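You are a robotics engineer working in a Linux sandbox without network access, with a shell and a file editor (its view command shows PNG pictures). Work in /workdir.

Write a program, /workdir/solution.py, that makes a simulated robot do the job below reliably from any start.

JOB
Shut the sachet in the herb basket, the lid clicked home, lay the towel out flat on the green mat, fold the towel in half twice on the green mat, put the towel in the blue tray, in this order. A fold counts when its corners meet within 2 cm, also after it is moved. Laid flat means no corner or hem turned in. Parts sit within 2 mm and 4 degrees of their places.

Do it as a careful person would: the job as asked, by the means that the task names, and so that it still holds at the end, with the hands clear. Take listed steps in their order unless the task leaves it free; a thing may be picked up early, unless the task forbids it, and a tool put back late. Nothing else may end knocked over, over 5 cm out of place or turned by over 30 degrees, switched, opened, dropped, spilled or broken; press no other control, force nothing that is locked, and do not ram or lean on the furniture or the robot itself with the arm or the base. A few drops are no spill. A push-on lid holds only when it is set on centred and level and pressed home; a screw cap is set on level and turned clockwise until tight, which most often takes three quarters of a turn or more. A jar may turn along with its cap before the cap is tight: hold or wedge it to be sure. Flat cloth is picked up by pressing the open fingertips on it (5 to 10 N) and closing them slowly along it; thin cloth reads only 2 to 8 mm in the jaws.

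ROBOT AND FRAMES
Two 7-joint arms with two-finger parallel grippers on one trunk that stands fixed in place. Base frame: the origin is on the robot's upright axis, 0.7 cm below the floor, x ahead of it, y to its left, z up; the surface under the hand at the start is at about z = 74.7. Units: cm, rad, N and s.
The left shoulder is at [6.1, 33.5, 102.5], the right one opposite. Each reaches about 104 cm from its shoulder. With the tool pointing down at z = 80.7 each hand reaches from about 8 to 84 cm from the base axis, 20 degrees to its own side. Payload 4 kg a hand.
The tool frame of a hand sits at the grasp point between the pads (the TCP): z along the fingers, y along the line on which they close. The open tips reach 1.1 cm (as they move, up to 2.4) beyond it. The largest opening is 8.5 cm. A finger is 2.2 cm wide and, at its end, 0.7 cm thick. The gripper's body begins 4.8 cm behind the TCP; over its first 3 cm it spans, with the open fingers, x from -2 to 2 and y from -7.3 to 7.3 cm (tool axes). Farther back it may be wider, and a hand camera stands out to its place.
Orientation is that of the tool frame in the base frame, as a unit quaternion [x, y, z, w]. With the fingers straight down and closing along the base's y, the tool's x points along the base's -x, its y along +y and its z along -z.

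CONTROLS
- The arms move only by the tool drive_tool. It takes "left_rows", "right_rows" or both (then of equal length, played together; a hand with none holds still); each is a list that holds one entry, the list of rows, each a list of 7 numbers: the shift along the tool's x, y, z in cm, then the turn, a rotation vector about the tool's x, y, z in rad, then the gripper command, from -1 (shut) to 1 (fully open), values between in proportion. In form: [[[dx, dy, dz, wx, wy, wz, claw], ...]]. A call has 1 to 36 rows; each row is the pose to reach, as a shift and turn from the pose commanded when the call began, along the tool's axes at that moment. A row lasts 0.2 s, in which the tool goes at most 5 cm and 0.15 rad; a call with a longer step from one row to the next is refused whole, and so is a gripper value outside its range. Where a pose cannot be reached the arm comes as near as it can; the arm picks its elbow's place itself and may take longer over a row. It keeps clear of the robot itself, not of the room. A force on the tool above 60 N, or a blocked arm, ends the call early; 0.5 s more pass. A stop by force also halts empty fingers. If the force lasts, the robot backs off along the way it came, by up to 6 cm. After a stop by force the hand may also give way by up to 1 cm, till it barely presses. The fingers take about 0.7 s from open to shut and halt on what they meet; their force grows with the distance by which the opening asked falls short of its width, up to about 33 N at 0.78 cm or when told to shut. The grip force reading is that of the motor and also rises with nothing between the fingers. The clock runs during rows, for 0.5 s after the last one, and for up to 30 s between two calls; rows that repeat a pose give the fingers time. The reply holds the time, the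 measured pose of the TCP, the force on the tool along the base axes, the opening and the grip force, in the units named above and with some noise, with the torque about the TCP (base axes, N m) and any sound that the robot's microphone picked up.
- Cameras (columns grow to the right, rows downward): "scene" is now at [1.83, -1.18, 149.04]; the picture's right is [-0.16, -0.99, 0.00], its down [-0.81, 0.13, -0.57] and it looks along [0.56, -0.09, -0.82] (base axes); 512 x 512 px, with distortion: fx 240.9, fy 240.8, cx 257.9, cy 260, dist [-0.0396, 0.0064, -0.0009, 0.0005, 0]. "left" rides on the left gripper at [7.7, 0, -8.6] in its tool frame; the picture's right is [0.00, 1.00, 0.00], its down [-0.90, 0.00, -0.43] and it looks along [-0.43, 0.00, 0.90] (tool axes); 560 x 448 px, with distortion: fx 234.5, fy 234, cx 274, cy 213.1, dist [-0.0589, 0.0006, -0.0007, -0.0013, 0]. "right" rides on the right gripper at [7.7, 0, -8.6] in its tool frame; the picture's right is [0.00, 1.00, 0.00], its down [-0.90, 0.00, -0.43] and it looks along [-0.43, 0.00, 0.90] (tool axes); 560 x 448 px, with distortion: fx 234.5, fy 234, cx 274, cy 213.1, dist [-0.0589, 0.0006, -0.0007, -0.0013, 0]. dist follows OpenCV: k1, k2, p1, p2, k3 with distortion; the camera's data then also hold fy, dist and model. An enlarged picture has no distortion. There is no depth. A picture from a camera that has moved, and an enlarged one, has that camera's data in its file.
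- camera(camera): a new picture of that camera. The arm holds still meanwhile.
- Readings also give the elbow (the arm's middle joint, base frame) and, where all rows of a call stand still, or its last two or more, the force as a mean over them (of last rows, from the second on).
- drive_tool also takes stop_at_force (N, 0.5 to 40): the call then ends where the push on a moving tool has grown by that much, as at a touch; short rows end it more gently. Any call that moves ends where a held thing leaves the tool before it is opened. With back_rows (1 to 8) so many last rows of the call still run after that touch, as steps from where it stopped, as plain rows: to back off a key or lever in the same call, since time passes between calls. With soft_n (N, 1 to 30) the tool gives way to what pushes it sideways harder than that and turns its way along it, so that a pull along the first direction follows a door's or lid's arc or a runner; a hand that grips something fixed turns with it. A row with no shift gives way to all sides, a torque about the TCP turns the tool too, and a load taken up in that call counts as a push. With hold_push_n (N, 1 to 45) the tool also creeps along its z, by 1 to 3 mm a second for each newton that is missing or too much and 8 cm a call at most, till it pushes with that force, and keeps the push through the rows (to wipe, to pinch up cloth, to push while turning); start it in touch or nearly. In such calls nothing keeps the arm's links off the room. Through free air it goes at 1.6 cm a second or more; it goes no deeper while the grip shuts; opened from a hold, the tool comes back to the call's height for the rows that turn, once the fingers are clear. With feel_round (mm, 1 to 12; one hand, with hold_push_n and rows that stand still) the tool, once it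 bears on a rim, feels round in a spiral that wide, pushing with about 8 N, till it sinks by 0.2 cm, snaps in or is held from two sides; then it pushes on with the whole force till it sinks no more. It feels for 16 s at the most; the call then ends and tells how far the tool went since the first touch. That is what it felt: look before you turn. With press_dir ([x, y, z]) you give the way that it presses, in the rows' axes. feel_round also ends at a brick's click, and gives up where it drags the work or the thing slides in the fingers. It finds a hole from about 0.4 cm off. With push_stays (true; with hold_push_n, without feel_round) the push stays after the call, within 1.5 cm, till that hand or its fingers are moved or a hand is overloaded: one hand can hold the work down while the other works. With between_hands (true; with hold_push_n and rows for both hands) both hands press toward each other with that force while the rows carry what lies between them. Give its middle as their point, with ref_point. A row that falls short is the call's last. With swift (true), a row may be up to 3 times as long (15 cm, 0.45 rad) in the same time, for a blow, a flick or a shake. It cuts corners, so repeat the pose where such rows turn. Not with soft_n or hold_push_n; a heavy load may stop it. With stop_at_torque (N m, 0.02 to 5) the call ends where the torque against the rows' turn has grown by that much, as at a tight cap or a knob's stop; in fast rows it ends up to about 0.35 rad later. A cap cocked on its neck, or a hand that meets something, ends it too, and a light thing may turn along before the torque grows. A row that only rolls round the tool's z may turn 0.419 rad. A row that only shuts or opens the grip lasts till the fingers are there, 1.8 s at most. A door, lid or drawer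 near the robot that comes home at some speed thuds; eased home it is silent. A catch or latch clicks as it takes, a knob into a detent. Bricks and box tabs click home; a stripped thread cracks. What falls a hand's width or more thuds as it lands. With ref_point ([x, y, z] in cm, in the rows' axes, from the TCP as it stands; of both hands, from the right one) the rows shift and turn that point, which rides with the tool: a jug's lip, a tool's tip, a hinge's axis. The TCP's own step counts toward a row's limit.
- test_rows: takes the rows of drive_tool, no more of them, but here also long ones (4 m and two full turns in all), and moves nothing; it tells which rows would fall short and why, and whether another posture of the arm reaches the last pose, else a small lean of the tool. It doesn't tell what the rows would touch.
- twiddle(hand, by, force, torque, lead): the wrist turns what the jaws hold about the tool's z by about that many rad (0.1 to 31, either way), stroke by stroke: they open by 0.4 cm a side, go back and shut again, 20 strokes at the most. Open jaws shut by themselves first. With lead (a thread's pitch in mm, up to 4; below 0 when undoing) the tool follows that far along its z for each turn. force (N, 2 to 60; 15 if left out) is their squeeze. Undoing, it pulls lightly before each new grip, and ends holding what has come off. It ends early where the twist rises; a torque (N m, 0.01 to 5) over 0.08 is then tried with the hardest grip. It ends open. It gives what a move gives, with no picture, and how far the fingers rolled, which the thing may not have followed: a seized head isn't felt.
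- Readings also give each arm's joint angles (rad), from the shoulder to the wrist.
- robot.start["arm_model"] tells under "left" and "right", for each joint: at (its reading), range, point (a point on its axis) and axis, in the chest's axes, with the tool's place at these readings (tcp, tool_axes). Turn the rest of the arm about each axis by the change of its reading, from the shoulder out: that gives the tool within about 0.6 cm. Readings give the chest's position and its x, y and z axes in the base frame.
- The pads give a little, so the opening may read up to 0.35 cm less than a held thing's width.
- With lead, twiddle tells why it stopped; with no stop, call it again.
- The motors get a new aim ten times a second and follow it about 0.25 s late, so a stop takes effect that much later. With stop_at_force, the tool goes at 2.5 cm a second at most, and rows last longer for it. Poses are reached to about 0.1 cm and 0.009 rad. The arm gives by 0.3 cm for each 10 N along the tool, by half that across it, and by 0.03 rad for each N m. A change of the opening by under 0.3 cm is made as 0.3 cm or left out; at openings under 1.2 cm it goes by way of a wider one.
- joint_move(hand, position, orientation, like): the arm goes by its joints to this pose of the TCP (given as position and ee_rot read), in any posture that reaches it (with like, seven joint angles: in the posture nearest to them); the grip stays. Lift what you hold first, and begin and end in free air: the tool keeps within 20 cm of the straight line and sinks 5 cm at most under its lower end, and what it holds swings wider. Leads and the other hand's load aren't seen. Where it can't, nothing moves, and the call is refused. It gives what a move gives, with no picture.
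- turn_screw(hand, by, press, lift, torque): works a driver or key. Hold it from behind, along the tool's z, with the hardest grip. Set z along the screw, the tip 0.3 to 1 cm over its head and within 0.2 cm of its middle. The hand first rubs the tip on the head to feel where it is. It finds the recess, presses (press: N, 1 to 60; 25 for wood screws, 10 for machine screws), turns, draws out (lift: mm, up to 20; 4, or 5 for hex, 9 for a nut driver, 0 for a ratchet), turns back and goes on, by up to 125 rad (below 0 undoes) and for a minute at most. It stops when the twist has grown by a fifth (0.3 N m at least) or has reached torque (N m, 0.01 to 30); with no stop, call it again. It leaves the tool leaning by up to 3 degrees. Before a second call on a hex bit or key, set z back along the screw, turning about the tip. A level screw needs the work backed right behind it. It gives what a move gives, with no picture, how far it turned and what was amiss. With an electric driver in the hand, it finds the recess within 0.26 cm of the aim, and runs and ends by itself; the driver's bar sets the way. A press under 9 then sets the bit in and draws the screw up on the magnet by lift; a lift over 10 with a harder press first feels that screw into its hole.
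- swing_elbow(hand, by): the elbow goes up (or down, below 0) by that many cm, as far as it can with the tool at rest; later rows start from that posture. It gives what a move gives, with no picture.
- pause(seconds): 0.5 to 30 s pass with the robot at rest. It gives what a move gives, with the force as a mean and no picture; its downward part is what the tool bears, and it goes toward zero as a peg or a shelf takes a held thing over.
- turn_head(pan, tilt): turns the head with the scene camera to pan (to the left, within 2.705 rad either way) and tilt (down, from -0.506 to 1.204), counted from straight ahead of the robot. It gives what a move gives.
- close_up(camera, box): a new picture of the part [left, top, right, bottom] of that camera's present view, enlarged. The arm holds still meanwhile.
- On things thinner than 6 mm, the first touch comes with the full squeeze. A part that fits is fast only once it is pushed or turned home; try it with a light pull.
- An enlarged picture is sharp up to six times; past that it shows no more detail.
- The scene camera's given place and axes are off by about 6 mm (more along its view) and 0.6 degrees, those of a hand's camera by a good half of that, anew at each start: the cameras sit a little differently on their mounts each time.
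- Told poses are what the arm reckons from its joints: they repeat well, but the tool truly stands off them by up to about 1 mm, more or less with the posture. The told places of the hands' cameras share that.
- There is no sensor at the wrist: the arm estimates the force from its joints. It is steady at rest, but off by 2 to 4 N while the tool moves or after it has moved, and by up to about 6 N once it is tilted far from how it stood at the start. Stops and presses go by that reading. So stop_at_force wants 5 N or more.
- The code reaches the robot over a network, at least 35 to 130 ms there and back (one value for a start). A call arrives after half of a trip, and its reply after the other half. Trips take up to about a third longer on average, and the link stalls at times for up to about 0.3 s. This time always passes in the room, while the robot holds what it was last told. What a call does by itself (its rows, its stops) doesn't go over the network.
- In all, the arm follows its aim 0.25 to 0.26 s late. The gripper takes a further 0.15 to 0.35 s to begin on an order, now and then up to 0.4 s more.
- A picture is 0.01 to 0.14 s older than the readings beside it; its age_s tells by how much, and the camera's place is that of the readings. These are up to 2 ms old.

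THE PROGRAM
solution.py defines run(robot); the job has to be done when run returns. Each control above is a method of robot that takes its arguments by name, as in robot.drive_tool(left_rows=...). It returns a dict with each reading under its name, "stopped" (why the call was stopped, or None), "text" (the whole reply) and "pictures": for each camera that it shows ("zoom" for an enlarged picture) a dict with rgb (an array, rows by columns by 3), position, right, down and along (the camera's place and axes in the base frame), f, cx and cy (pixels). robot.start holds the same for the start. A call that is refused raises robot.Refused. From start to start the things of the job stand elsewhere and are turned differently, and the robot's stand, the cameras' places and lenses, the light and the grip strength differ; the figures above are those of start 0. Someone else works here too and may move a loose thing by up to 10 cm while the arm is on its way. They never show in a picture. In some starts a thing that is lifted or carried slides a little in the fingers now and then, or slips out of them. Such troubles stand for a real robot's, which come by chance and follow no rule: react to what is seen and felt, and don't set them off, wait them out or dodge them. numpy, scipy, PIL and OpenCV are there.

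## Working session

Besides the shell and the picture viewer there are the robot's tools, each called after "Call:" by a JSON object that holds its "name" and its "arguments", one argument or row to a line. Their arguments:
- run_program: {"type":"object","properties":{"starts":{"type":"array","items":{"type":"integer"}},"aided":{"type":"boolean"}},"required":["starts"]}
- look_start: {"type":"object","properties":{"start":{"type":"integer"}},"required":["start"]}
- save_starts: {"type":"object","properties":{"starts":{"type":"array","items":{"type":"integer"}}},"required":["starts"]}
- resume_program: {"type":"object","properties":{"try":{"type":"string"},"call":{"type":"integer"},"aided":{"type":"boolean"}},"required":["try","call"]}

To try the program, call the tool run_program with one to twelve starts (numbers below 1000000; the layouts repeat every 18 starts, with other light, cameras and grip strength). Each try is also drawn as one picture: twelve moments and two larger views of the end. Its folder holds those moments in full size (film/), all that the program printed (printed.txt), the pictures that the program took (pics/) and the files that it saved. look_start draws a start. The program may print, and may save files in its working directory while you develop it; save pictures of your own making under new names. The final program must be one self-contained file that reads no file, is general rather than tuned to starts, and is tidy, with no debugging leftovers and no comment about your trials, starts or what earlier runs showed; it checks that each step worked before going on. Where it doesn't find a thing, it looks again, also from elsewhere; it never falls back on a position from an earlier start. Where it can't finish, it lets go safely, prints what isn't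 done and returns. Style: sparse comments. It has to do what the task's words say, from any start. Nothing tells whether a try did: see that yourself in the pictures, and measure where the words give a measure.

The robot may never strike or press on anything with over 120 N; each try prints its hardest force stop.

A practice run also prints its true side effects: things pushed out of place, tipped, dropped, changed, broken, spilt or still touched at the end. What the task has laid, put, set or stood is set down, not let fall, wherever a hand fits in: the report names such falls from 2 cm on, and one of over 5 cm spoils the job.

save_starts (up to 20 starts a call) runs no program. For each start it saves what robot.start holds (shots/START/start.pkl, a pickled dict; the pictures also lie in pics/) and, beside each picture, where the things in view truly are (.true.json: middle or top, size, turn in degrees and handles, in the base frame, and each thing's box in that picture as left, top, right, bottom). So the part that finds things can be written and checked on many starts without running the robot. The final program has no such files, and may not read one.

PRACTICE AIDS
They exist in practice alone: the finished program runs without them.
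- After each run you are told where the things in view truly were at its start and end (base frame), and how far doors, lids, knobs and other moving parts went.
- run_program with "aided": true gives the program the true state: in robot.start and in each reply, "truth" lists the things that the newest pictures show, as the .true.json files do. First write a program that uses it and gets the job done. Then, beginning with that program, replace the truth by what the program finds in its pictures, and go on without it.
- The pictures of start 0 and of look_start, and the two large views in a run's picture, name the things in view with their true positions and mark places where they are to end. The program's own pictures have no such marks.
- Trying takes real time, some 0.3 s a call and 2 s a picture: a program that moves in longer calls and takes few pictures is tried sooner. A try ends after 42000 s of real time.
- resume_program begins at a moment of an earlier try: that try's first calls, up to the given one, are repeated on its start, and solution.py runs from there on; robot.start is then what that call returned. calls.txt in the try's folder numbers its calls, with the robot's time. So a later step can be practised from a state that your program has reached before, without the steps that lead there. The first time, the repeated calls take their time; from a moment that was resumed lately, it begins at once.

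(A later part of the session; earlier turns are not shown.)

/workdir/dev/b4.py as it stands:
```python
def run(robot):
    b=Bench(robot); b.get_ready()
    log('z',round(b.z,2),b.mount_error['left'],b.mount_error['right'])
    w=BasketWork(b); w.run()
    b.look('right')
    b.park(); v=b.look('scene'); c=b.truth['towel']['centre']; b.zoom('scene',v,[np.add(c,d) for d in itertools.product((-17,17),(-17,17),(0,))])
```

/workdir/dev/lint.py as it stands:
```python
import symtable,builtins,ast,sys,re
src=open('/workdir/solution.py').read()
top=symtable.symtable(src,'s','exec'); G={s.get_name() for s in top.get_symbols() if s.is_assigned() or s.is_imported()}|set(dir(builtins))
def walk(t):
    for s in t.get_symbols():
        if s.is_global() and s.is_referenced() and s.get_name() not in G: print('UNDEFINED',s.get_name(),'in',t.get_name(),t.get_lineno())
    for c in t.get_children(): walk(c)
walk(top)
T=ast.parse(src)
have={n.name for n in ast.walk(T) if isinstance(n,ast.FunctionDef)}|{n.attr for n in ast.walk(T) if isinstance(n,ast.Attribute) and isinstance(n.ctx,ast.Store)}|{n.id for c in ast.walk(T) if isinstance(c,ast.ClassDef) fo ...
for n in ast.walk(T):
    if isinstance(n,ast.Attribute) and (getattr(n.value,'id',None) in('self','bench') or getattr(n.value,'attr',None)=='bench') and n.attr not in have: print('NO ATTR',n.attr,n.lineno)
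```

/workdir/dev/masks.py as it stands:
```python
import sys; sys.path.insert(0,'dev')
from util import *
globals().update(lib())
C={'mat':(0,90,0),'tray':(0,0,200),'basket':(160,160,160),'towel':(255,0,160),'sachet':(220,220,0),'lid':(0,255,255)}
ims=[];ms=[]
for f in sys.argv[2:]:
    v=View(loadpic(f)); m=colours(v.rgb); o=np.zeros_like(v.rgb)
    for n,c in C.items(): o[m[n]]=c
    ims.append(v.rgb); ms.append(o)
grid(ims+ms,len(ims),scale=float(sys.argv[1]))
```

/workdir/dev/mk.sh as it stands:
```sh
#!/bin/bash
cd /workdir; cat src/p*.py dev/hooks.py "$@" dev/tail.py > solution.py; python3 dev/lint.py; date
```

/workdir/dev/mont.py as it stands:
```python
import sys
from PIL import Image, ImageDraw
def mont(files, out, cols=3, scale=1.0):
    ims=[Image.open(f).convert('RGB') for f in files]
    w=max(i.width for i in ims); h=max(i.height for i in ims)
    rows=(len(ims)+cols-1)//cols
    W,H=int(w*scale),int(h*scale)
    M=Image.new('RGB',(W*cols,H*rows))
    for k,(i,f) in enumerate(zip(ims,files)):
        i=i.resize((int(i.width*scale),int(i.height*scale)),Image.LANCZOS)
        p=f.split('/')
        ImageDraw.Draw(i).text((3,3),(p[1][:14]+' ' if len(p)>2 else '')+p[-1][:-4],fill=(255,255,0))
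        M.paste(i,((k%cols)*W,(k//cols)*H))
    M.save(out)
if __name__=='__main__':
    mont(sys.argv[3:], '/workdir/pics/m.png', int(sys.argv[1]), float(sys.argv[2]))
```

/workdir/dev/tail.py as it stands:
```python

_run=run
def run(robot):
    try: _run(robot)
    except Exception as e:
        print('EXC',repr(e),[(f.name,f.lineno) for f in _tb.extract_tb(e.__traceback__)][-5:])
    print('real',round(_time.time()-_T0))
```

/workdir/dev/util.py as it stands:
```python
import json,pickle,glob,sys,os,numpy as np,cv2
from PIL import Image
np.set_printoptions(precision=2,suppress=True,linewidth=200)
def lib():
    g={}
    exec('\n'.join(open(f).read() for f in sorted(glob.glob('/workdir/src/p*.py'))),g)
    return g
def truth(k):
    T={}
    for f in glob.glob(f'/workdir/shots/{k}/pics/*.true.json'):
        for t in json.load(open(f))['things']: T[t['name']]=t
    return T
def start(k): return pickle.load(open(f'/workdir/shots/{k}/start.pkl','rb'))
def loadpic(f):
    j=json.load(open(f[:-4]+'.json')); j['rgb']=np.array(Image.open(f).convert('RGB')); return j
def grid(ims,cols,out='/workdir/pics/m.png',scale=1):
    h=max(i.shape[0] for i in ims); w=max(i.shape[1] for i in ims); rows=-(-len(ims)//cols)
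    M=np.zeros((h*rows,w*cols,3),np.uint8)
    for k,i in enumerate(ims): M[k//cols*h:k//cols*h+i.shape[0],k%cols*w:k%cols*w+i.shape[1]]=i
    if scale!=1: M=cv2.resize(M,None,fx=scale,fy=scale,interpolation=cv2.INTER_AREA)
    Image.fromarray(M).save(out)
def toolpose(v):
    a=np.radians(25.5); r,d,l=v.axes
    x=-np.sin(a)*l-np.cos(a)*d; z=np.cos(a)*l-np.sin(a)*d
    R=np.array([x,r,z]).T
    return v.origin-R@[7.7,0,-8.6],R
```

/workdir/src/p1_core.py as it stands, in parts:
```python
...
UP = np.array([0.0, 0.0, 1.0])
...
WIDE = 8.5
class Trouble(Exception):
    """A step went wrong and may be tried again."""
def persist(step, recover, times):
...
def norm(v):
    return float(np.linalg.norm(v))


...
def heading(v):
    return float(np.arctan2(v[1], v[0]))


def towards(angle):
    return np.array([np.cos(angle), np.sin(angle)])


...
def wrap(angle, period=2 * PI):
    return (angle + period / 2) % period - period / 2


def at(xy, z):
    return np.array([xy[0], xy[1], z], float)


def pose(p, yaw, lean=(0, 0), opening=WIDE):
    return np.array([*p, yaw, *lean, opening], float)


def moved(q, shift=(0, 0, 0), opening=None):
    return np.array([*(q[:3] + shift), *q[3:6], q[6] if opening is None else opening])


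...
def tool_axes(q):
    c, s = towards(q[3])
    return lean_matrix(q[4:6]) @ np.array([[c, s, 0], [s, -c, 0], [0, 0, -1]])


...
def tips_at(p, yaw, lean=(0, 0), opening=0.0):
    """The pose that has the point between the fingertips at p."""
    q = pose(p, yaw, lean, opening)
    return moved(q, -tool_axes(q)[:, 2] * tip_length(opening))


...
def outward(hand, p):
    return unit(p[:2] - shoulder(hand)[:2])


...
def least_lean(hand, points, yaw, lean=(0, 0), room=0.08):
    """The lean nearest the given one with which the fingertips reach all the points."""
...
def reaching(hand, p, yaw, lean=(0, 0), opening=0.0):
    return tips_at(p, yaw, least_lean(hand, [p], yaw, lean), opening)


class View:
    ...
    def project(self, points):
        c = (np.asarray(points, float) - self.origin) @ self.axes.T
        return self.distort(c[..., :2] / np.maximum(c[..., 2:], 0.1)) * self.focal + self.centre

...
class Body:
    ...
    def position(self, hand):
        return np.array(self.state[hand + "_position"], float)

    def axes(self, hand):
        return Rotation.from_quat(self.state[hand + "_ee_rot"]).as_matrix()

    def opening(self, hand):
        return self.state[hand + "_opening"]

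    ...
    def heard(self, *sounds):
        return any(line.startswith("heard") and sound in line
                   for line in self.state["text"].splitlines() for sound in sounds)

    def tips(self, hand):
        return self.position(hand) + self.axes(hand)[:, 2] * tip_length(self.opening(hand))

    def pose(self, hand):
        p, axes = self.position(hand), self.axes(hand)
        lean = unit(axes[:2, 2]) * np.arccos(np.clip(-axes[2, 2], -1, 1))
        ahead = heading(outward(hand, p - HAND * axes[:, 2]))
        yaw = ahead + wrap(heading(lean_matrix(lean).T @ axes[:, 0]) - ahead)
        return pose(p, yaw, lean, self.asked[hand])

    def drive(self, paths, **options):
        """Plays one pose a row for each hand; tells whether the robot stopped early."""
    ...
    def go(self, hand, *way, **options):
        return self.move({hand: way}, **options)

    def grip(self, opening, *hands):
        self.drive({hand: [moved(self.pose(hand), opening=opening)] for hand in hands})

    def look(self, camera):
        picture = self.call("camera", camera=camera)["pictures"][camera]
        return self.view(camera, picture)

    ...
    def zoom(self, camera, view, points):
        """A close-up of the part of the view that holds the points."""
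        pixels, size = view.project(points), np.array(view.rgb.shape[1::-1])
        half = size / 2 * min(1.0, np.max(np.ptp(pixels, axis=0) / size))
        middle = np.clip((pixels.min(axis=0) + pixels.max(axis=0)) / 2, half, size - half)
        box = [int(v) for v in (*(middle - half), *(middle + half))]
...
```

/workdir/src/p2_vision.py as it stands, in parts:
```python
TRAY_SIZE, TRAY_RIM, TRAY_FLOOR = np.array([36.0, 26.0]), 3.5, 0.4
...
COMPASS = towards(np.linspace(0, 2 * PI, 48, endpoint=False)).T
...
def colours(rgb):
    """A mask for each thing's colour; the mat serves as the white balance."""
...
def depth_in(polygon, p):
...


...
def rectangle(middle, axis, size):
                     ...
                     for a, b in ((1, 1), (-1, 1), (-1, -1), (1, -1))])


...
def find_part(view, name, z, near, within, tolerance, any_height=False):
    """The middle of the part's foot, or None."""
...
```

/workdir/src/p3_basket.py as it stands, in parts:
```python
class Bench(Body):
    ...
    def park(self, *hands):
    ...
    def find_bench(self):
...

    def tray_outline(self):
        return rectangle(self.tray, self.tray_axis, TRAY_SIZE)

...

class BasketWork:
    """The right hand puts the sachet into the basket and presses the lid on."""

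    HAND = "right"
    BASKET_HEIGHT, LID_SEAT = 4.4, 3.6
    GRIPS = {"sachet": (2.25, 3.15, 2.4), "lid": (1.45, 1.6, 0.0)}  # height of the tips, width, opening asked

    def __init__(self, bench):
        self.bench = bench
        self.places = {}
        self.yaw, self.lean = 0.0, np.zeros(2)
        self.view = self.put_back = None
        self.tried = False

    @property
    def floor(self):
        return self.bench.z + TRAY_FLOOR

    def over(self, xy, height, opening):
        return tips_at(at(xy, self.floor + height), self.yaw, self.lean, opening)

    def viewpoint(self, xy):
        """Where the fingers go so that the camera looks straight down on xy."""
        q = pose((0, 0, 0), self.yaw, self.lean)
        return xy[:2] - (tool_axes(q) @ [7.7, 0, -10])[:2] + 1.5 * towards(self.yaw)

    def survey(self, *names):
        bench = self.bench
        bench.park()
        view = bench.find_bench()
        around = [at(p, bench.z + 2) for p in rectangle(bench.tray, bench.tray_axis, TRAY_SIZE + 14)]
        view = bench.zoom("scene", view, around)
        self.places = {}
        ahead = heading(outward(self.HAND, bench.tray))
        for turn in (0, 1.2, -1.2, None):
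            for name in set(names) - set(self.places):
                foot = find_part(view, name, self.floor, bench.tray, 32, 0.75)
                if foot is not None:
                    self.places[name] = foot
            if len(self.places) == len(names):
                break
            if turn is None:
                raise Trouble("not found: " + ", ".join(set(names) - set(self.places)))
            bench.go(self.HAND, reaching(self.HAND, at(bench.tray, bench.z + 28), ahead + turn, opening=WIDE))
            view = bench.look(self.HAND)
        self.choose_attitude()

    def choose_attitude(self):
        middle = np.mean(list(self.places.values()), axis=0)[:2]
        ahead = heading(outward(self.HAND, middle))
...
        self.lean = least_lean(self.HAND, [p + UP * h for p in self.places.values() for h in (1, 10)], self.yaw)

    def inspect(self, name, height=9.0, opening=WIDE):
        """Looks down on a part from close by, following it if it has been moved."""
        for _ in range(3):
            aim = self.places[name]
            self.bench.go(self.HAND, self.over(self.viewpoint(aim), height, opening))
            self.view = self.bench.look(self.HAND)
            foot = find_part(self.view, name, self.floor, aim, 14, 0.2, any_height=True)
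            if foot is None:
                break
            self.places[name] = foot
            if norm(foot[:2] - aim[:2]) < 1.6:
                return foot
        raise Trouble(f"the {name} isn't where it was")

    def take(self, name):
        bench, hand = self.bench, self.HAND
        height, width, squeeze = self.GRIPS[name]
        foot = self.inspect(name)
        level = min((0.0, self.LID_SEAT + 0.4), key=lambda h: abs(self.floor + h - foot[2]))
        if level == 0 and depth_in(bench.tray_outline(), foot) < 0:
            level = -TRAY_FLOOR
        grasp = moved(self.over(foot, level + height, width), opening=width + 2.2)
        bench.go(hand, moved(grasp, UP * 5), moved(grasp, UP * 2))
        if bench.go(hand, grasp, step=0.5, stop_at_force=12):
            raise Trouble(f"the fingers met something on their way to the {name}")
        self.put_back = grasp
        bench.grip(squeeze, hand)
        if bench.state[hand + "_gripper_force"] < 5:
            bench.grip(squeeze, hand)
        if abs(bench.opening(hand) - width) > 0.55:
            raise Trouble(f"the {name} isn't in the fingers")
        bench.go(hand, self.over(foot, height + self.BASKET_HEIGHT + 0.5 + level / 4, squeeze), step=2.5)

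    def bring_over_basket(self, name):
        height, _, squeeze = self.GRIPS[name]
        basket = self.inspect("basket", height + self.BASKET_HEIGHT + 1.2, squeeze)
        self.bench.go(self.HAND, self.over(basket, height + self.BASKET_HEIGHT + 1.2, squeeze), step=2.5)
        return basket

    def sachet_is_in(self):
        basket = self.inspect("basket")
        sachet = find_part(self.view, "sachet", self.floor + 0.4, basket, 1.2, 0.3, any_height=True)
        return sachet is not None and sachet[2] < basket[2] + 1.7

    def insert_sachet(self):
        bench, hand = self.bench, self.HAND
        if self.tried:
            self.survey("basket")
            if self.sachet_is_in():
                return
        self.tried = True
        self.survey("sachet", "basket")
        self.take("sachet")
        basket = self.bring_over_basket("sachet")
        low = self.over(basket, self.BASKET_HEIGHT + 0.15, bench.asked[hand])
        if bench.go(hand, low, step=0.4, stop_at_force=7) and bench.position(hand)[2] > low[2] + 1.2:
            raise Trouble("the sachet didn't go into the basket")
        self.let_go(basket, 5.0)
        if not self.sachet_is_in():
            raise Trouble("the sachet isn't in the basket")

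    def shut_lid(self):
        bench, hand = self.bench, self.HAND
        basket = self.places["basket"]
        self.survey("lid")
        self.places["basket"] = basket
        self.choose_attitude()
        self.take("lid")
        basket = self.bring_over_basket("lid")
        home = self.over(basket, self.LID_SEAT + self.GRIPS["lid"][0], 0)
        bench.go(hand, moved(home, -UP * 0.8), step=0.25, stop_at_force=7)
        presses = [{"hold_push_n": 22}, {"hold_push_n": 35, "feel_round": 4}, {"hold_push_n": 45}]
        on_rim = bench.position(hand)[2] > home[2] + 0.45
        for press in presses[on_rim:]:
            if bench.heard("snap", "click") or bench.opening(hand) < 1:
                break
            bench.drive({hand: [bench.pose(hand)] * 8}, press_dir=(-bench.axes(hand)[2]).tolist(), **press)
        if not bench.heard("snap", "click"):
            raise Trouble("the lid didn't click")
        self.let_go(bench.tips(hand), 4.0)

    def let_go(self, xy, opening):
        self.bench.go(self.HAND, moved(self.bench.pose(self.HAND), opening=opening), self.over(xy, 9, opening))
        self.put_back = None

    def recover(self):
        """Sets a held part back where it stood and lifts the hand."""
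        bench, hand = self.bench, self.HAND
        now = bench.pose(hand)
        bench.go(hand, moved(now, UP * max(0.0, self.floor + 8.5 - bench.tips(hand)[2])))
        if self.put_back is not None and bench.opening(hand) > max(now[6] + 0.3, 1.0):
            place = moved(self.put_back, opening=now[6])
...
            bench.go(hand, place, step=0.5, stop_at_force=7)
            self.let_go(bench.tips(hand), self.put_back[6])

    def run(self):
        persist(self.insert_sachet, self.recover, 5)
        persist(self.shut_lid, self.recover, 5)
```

View /workdir/pics/m.png

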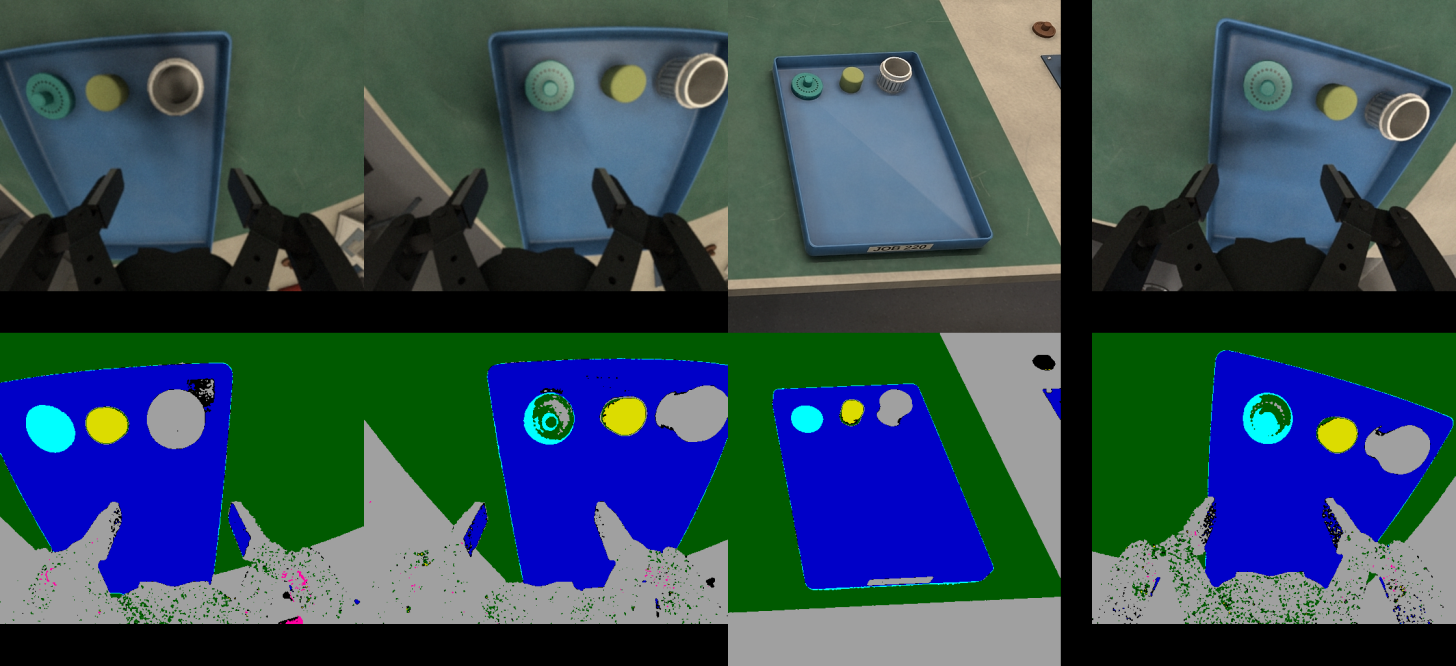

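```bash
cd /workdir && for s in 19 23; do sed -n 25,44p runs/032_start$s/log.txt | grep -v -E 'camera|close_up' | cut -c1-130; echo; done; sed -i "s/^C=.*/C={'mat':(0,90,0),'tray':(0,0,200),'grey':(160,160,160),'towel':(255,0,160),'olive':(220,220,0),'teal':(0,255,255)}/" dev/masks.py;  python3 dev/masks.py 0.7 $(ls runs/032_start19/pics/*right.png | sed -n 3,4p) $(ls runs/032_start33/pics/*right.png | sed -n 4,5p)
```

```text
the sachet isn't in the fingers; trying again
#24 t=50.9 | R [33.96, -28.32, 85.68] F[0.5, 0.7, -0.6] o=2.44 g=0.0
#25 t=55.3 | R [32.87, -49.98, 103.99] F[0.5, 2.1, -1.3] o=8.53 g=0.0
#28 t=59.9 | R [35.27, -25.01, 84.84] F[-0.7, -0.4, -0.8] o=8.53 g=0.0
#30 t=64.6 | R [32.96, -50.15, 103.94] F[0.7, 0.3, 0.0] o=8.53 g=0.0
#33 t=69.1 | R [42.03, -34.37, 84.78] F[0.5, -1.0, 0.4] o=8.53 g=0.0
#35 t=70.4 | R [39.97, -29.71, 81.32] F[0.4, 0.5, 0.0] o=5.31 g=0.0
#36 t=72.0 | R [39.96, -29.79, 79.22] F[0.4, 1.5, 0.9] o=5.31 g=0.0
#37 t=74.1 | R [40.0, -29.8, 79.39] F[0.69, 0.16, 2.19] o=3.13 g=22.1
#38 t=75.0 | R [39.95, -29.72, 84.24] F[0.7, -0.2, -0.6] o=3.4 g=2.5
#39 t=76.0 | R [34.4, -25.87, 84.91] F[0.2, 0.7, -0.4] o=3.09 g=25.2
#41 t=77.4 | R [32.33, -21.04, 84.88] F[0.5, 0.2, 0.1] o=3.09 g=24.4
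#42 t=79.8 | R [32.35, -21.17, 81.61] F[0.0, -0.1, 0.3] o=3.04 g=24.7

the sachet isn't in the fingers; trying again
#24 t=49.7 | R [64.88, -35.99, 85.85] F[-1.0, -0.3, 0.4] o=2.45 g=0.0
#25 t=53.5 | R [33.15, -49.84, 104.11] F[-1.5, -0.2, -0.4] o=8.51 g=0.0
#28 t=56.3 | R [68.28, -42.04, 84.97] F[-1.5, 0.9, -0.5] o=8.51 g=0.0
#30 t=59.3 | R [32.83, -50.04, 103.96] F[-1.2, -1.1, 0.6] o=8.51 g=0.0
#33 t=62.8 | R [60.42, -49.5, 84.91] F[0.7, 0.3, 0.9] o=8.51 g=0.0
#35 t=64.3 | R [63.67, -43.43, 81.44] F[1.0, 0.6, -0.9] o=5.33 g=0.2
#36 t=65.7 | R [63.67, -43.51, 79.47] F[-0.9, 0.1, 2.4] o=5.33 g=0.0
#37 t=67.8 | R [63.66, -43.52, 79.54] F[-1.06, 0.2, 2.74] o=3.11 g=18.1
#38 t=69.6 | R [63.76, -43.44, 84.29] F[-0.6, 1.5, -0.7] o=3.11 g=18.5
#39 t=70.7 | R [68.89, -42.4, 85.08] F[-0.3, 1.8, -0.4] o=3.11 g=18.8
#41 t=72.2 | R [72.31, -36.89, 85.25] F[-1.1, -0.3, 0.1] o=3.11 g=18.3
#42 t=74.7 | R [72.29, -36.79, 81.78] F[-2.0, -0.3, 0.4] o=3.11 g=17.9
```

View /workdir/pics/m.png

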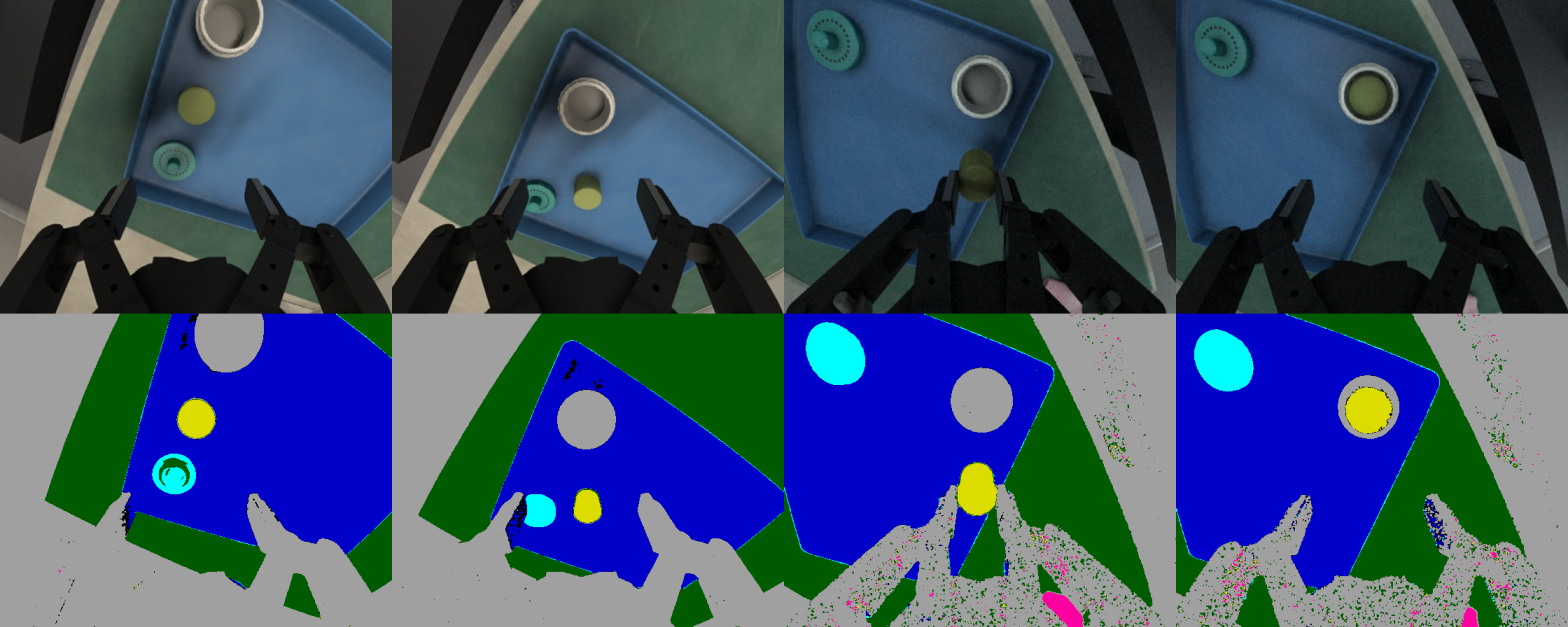

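```bash
cd /workdir && python3 - <<'EOF'
s=open('src/p3_basket.py').read()
s=s[:s.index("class BasketWork")]+'''class BasketWork:
    """The right hand puts the sachet into the basket and presses the lid on."""

    HAND = "right"
    BASKET_HEIGHT, LID_SEAT = 4.4, 3.6
    GRIPS = {"sachet": (2.2, 3.15), "lid": (1.45, 1.6)}  # the fingertips' height over the foot, the width held

    def __init__(self, bench):
        self.bench = bench
        self.floor = bench.z + TRAY_FLOOR
        self.places = {}
        self.yaw, self.lean = 0.0, np.zeros(2)
        self.view = self.put_back = None

    def over(self, xy, height, opening):
        return tips_at(at(xy, self.floor + height), self.yaw, self.lean, opening)

    def viewpoint(self, xy):
        """Where the fingers go so that the camera looks straight down on xy."""
        q = pose((0, 0, 0), self.yaw, self.lean)
        return xy[:2] - (tool_axes(q) @ [7.7, 0, -10])[:2] + 1.5 * towards(self.yaw)

    def overviews(self):
        bench, hand = self.bench, self.HAND
        bench.park()
        view = bench.find_bench()
        yield bench.zoom("scene", view, [at(p, bench.z + 2) for p in bench.tray_outline(7)])
        for turn in (0, 1.2, -1.2):
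            yaw = heading(outward(hand, bench.tray)) + turn
            bench.go(hand, reaching(hand, at(bench.tray, bench.z + 28), yaw, opening=WIDE))
            yield bench.look(hand)

    def survey(self, *names):
        for view in self.overviews():
            for name in set(names) - set(self.places):
                foot = find_part(view, name, self.floor, self.bench.tray, 32, 0.5)
                if foot is not None:
                    self.places[name] = foot
            if set(names) <= set(self.places):
                break
        else:
            raise Trouble("not found: " + ", ".join(set(names) - set(self.places)))
        middle = np.mean(list(self.places.values()), axis=0)[:2]
        ahead = heading(outward(self.HAND, middle))
        self.yaw = ahead + np.clip(wrap(heading(middle - self.bench.tray) - ahead), -1.8, 1.8)
        self.lean = least_lean(self.HAND, [p + UP * h for p in self.places.values() for h in (1, 10)], self.yaw)

    def inspect(self, name, height=9.0, opening=WIDE):
        """Looks down on a part from close by, following it if it has been moved."""
        aim = self.places.pop(name)
        for _ in range(3):
            self.bench.go(self.HAND, self.over(self.viewpoint(aim), height, opening))
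            self.view = self.bench.look(self.HAND)
            foot = find_part(self.view, name, self.floor, aim, 14, 0.2, any_height=True)
            if foot is None:
                break
            if norm(foot[:2] - aim[:2]) < 1.6:
                self.places[name] = foot
                return foot
            aim = foot
        raise Trouble(f"the {name} isn't where it was")

    def locate(self, name):
        if name in self.places:
            with contextlib.suppress(Trouble):
                return self.inspect(name)
        self.survey(name)
        return self.inspect(name)

    def take(self, name):
        bench, hand = self.bench, self.HAND
        height, width = self.GRIPS[name]
        foot = self.locate(name)
        level = 0.0 if depth_in(bench.tray_outline(), foot) > 0 else -TRAY_FLOOR
        if name == "lid" and foot[2] > self.floor + 2.5:
            level = self.LID_SEAT + 0.5
        grasp = moved(self.over(foot, level + height, width), opening=width + 2.2)
        bench.go(hand, moved(grasp, UP * 5), moved(grasp, UP * 2))
        if bench.go(hand, grasp, step=0.5, stop_at_force=10) and bench.position(hand)[2] > grasp[2] + 0.5:
            raise Trouble(f"the fingers met something on their way to the {name}")
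        self.put_back = grasp
        bench.grip(0, hand)
        if abs(bench.opening(hand) - width) > 0.6:
            raise Trouble(f"the {name} isn't in the fingers")
        bench.go(hand, self.over(foot, height + max(self.BASKET_HEIGHT + 0.4, level + 1.5), 0), step=2.5)

    def bring_over_basket(self, name):
        height = self.GRIPS[name][0] + self.BASKET_HEIGHT
        basket = self.inspect("basket", height + 0.6, 0)
        self.bench.go(self.HAND, self.over(basket - 4.5 * at(towards(self.yaw), 0), height + 1.2, 0),
                      self.over(basket, height + 1.2, 0), step=2.5)
        return basket

    def sachet_is_in(self):
        basket = self.locate("basket")
        u, v = self.view.project([at(basket[:2] + p, self.floor + 3.6) for p in COMPASS]).astype(int).T
        return colours(self.view.rgb)["olive"][v, u].mean() > 0.6

    def insert_sachet(self):
        bench, hand = self.bench, self.HAND
        if self.sachet_is_in():
            return
        self.take("sachet")
        low = self.over(self.bring_over_basket("sachet"), self.BASKET_HEIGHT + 0.05, 0)
        if bench.go(hand, low, step=0.4, stop_at_force=7) and bench.position(hand)[2] > low[2] + 1.2:
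            raise Trouble("the sachet didn't go into the basket")
        self.let_go(5.0)
        if not self.sachet_is_in():
            raise Trouble("the sachet isn't in the basket")

    def shut_lid(self):
        bench, hand = self.bench, self.HAND
        if "basket" not in self.places:
            self.locate("basket")
        self.take("lid")
        home = self.over(self.bring_over_basket("lid"), self.LID_SEAT + self.GRIPS["lid"][0], 0)
        bench.go(hand, moved(home, -UP * 0.8), step=0.25, stop_at_force=7)
        presses = [{"hold_push_n": 22}, {"hold_push_n": 35, "feel_round": 4}, {"hold_push_n": 45}]
        on_rim = bench.position(hand)[2] > home[2] + 0.45
        for press in presses[int(on_rim):]:
            if bench.heard("snap", "click") or bench.opening(hand) < 1:
                break
            bench.drive({hand: [bench.pose(hand)] * 8}, press_dir=(-bench.axes(hand)[2]).tolist(), **press)
        if not bench.heard("snap", "click"):
            raise Trouble("the lid didn't click")
        self.let_go(4.0)

    def let_go(self, opening):
        bench, hand = self.bench, self.HAND
        self.put_back = None
        bench.grip(opening, hand)
        bench.go(hand, self.over(bench.tips(hand), 9, opening))

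    def recover(self):
        """Lifts the hand and sets a held part back where it stood."""
        bench, hand = self.bench, self.HAND
        bench.go(hand, moved(bench.pose(hand), UP * max(0.0, self.floor + 8 - bench.tips(hand)[2])))
        if self.put_back is not None and bench.asked[hand] == 0 and bench.opening(hand) > 1.0:
            place = moved(self.put_back, opening=0)
            bench.go(hand, moved(place, UP * (bench.position(hand)[2] - place[2])))
            bench.go(hand, place, step=0.5, stop_at_force=7)
            self.let_go(bench.opening(hand) + 2)

    def run(self):
        with contextlib.suppress(Trouble):
            self.survey("sachet", "basket", "lid")
        persist(self.insert_sachet, self.recover, 6)
        persist(self.shut_lid, self.recover, 6)
'''
s=s.replace('''    def tray_outline(self):
        return rectangle(self.tray, self.tray_axis, TRAY_SIZE)''','''    def tray_outline(self, margin=0.0):
        return rectangle(self.tray, self.tray_axis, TRAY_SIZE + 2 * margin)''')
open('src/p3_basket.py','w').write(s)
EOF
dev/mk.sh dev/b4.py
```

```text
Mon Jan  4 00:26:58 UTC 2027
```

Call:
{"name": "run_program", "arguments": {
  "starts": [20,21,24,26,29,34],
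  "aided": true
}}

```text
start 20: the program ran to its end; ended at 169 s after 107 calls; force stops 0; side effects: none; picture: runs/033_start20/film.png
truly, at the start (base frame, cm): herb sachet middle [55.7, -39.2, 76.8], turned -91.0 degrees; basket lid middle [55.6, -31.4, 76.5], turned -91.0 degrees; towel middle [41.4, 19.9, 76.9], its own corners [[53.0, 18.3, 75.2], [46.6, 11.0, 75.1], [43.9, 13.1, 77.6], [40.5, 34.1, 75.1]], 27% lying open; green mat top [61.2, -12.0, 74.8], turned -91.0 degrees; return tray top [42.7, -38.6, 75.2], turned -91.0 degrees; blue tray middle [42.7, -38.6, 76.5], turned -91.0 degrees; herb basket middle [55.7, -46.6, 77.4], turned -91.0 degrees
truly, at the end (base frame, cm): basket lid middle [56.3, -46.7, 80.2], turned -91.0 degrees; towel middle [41.4, 19.9, 76.9], its own corners [[53.0, 18.3, 75.2], [46.6, 11.0, 75.1], [43.9, 13.1, 77.6], [40.5, 34.1, 75.1]], 27% lying open; green mat top [61.2, -12.0, 74.8], turned -91.0 degrees; return tray top [42.7, -38.7, 75.2], turned -91.0 degrees; blue tray middle [42.7, -38.7, 76.5], turned -91.0 degrees; herb basket middle [56.3, -46.7, 77.4], turned -90.0 degrees
#44 t=88.1 | R [55.67, -46.62, 82.62] F[-0.66, -1.07, 9.12] o=1.59 g=38.1 the right tool went since the first touch: [-0.03, -0.01, -0.12]
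#45 t=90.3 | R [55.85, -46.65, 82.35] F[-6.42, 1.91, 35.6] o=1.59 g=38.0 heard: snap
a move ended early: out of reach; trying again
the basket isn't where it was; trying again
not found: basket; trying again
not found: basket; trying again
not found: basket; trying again
EXC Trouble('not found: basket') [('run', 645), ('persist', 30), ('shut_lid', 611), ('locate', 564), ('survey', 539)]
real 194

start 21: the program ran to its end; ended at 152 s after 104 calls; force stops 0; side effects: none; picture: runs/033_start21/film.png
truly, at the start (base frame, cm): herb sachet middle [73.7, -30.9, 75.1], turned -76.0 degrees; basket lid middle [71.6, -23.4, 74.8], turned -76.0 degrees; towel middle [51.8, 21.3, 75.2], its own corners [[63.2, 22.2, 73.4], [58.4, 14.3, 73.4], [55.8, 15.3, 75.0], [49.5, 33.4, 73.3]], 27% lying open; green mat top [71.9, -3.2, 73.1], turned -76.0 degrees; return tray top [61.0, -33.8, 73.5], turned -76.0 degrees
truly, at the end (base frame, cm): basket lid middle [76.1, -38.0, 78.4], turned -78.0 degrees; towel middle [51.8, 21.3, 75.2], its own corners [[63.2, 22.2, 73.4], [58.4, 14.3, 73.4], [55.8, 15.3, 75.0], [49.5, 33.4, 73.3]], 27% lying open; green mat top [71.9, -3.2, 73.1], turned -76.0 degrees; return tray top [61.0, -33.8, 73.5], turned -76.0 degrees; blue tray middle [61.0, -33.8, 74.8], turned -76.0 degrees; herb basket middle [76.1, -38.0, 75.7], turned -75.0 degrees
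the lid isn't in the fingers; trying again
#52 t=85.0 | R [75.76, -37.97, 80.87] F[-3.55, -0.07, 16.93] o=1.6 g=29.7 heard: snap
a move ended early: out of reach; trying again
the basket isn't where it was; trying again
not found: basket; trying again
not found: basket; trying again
EXC Trouble('not found: basket') [('run', 645), ('persist', 30), ('shut_lid', 611), ('locate', 564), ('survey', 539)]
real 157

start 24: the program ran to its end; ended at 85 s after 50 calls; force stops 0; side effects: none; picture: runs/033_start24/film.png
truly, at the start (base frame, cm): herb sachet middle [46.9, -44.9, 75.4], turned 144.0 degrees; basket lid middle [53.3, -49.3, 75.1], turned 144.0 degrees; towel middle [44.7, 14.6, 75.5], its own corners [[56.0, 16.6, 73.7], [50.7, 7.1, 73.7], [49.8, 9.5, 76.7], [41.0, 28.4, 73.7]], 27% lying open; green mat top [67.0, -8.7, 73.4], turned -84.0 degrees; return tray top [54.9, -34.6, 73.8], turned 144.0 degrees; blue tray middle [54.9, -34.6, 75.1], turned 144.0 degrees; herb basket middle [40.8, -40.6, 76.0], turned 144.0 degrees
truly, at the end (base frame, cm): basket lid middle [40.9, -40.7, 78.7], turned 143.0 degrees; towel middle [44.7, 14.6, 75.5], its own corners [[56.0, 16.6, 73.7], [50.7, 7.1, 73.7], [49.8, 9.5, 76.7], [41.0, 28.4, 73.7]], 27% lying open; green mat top [67.0, -8.7, 73.4], turned -84.0 degrees; return tray top [54.9, -34.6, 73.8], turned 144.0 degrees; herb basket middle [40.9, -40.7, 76.0], turned 143.0 degrees; blue tray middle [54.9, -34.6, 75.1], turned 144.0 degrees
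#44 t=78.4 | R [40.94, -40.73, 80.95] F[-2.78, 0.1, 18.52] o=1.55 g=23.7 heard: snap
real 90

start 26: the program ran to its end; ended at 154 s after 106 calls; force stops 0; side effects: none; picture: runs/033_start26/film.png
truly, at the start (base frame, cm): herb sachet middle [67.6, -42.3, 76.6], turned -80.0 degrees; basket lid middle [66.0, -34.7, 76.3], turned -80.0 degrees; towel middle [49.1, 15.5, 76.7], its own corners [[60.3, 15.7, 75.3], [55.6, 8.0, 74.9], [52.5, 8.4, 77.3], [45.9, 29.6, 74.9]], 27% lying open; green mat top [67.6, -14.5, 74.6], turned -80.0 degrees; return tray top [54.8, -44.3, 75.0], turned -80.0 degrees; blue tray middle [54.8, -44.3, 76.3], turned -80.0 degrees; herb basket middle [69.2, -49.5, 77.2], turned -80.0 degrees
truly, at the end (base frame, cm): basket lid middle [69.5, -49.6, 79.9], turned -79.0 degrees; towel middle [49.1, 15.5, 76.7], its own corners [[60.3, 15.7, 75.3], [55.6, 8.0, 74.9], [52.5, 8.4, 77.3], [45.9, 29.6, 74.9]], 27% lying open; green mat top [67.6, -14.5, 74.6], turned -80.0 degrees; return tray top [54.8, -44.4, 75.0], turned -80.0 degrees; blue tray middle [54.8, -44.4, 76.3], turned -80.0 degrees; herb basket middle [69.5, -49.6, 77.2], turned -79.0 degrees
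#44 t=75.1 | R [69.35, -49.6, 82.22] F[-2.82, 0.47, 15.56] o=1.6 g=24.8 heard: snap
a move ended early: out of reach; trying again
the basket isn't where it was; trying again
not found: basket; trying again
not found: basket; trying again
not found: basket; trying again
EXC Trouble('not found: basket') [('run', 645), ('persist', 30), ('shut_lid', 611), ('locate', 564), ('survey', 539)]
real 161

start 29: the program ran to its end; ended at 80 s after 50 calls; force stops 0; side effects: none; picture: runs/033_start29/film.png
truly, at the start (base frame, cm): herb sachet middle [51.7, -45.1, 75.1], turned -167.0 degrees; basket lid middle [59.3, -43.2, 74.9], turned -167.0 degrees; towel middle [46.3, 14.5, 75.4], its own corners [[56.4, 17.2, 75.3], [52.5, 8.0, 73.4], [53.3, 10.6, 74.3], [37.1, 27.1, 73.4]], 24% lying open; green mat top [61.7, -6.3, 73.2], turned -86.0 degrees; return tray top [49.1, -32.3, 73.5], turned -167.0 degrees; blue tray middle [49.1, -32.3, 74.9], turned -167.0 degrees; herb basket middle [44.5, -46.9, 75.7], turned -167.0 degrees
truly, at the end (base frame, cm): basket lid middle [44.7, -47.1, 78.5], turned -167.0 degrees; towel middle [46.3, 14.5, 75.4], its own corners [[56.4, 17.2, 75.3], [52.5, 8.0, 73.4], [53.3, 10.6, 74.3], [37.1, 27.1, 73.4]], 24% lying open; green mat top [61.7, -6.3, 73.2], turned -86.0 degrees; return tray top [49.1, -32.3, 73.5], turned -167.0 degrees; herb basket middle [44.7, -47.1, 75.7], turned -167.0 degrees; blue tray middle [49.1, -32.3, 74.9], turned -167.0 degrees
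#44 t=74.3 | R [44.66, -46.86, 81.05] F[-3.83, 1.5, 19.22] o=1.58 g=44.8 heard: snap
real 89

start 34: the program ran to its end; ended at 177 s after 116 calls; force stops 0; side effects: none; picture: runs/033_start34/film.png
truly, at the start (base frame, cm): herb sachet middle [72.4, -42.7, 75.5], turned -99.0 degrees; basket lid middle [73.4, -34.9, 75.3], turned -99.0 degrees; towel middle [41.6, 22.2, 75.8], its own corners [[52.9, 23.0, 74.4], [48.4, 14.9, 73.8], [45.6, 15.9, 75.5], [39.1, 34.5, 74.1]], 26% lying open; green mat top [68.4, -7.0, 73.5], turned -81.0 degrees; return tray top [59.6, -40.4, 73.9], turned -99.0 degrees
truly, at the end (base frame, cm): basket lid middle [71.8, -49.8, 78.9], turned -98.0 degrees; towel middle [41.6, 22.2, 75.8], its own corners [[52.9, 23.0, 74.4], [48.4, 14.9, 73.8], [45.6, 15.9, 75.5], [39.1, 34.5, 74.1]], 26% lying open; green mat top [68.4, -7.0, 73.5], turned -81.0 degrees; return tray top [59.6, -40.4, 73.9], turned -99.0 degrees; blue tray middle [59.6, -40.4, 75.3], turned -99.0 degrees; herb basket middle [71.8, -49.8, 76.1], turned -98.0 degrees
the sachet isn't in the fingers; trying again
#54 t=91.0 | R [71.69, -50.0, 81.31] F[-4.56, 1.38, 17.64] o=1.6 g=43.5 heard: snap
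a move ended early: out of reach; trying again
the basket isn't where it was; trying again
not found: basket; trying again
not found: basket; trying again
not found: basket; trying again
EXC Trouble('not found: basket') [('run', 645), ('persist', 30), ('shut_lid', 611), ('locate', 564), ('survey', 539)]
real 180
```

```bash
cd /workdir; python3 dev/mont.py 3 0.9 $(for d in runs/033*; do ls $d/pics/*zoom.png | tail -1; done)
```

```text
(no output)
```

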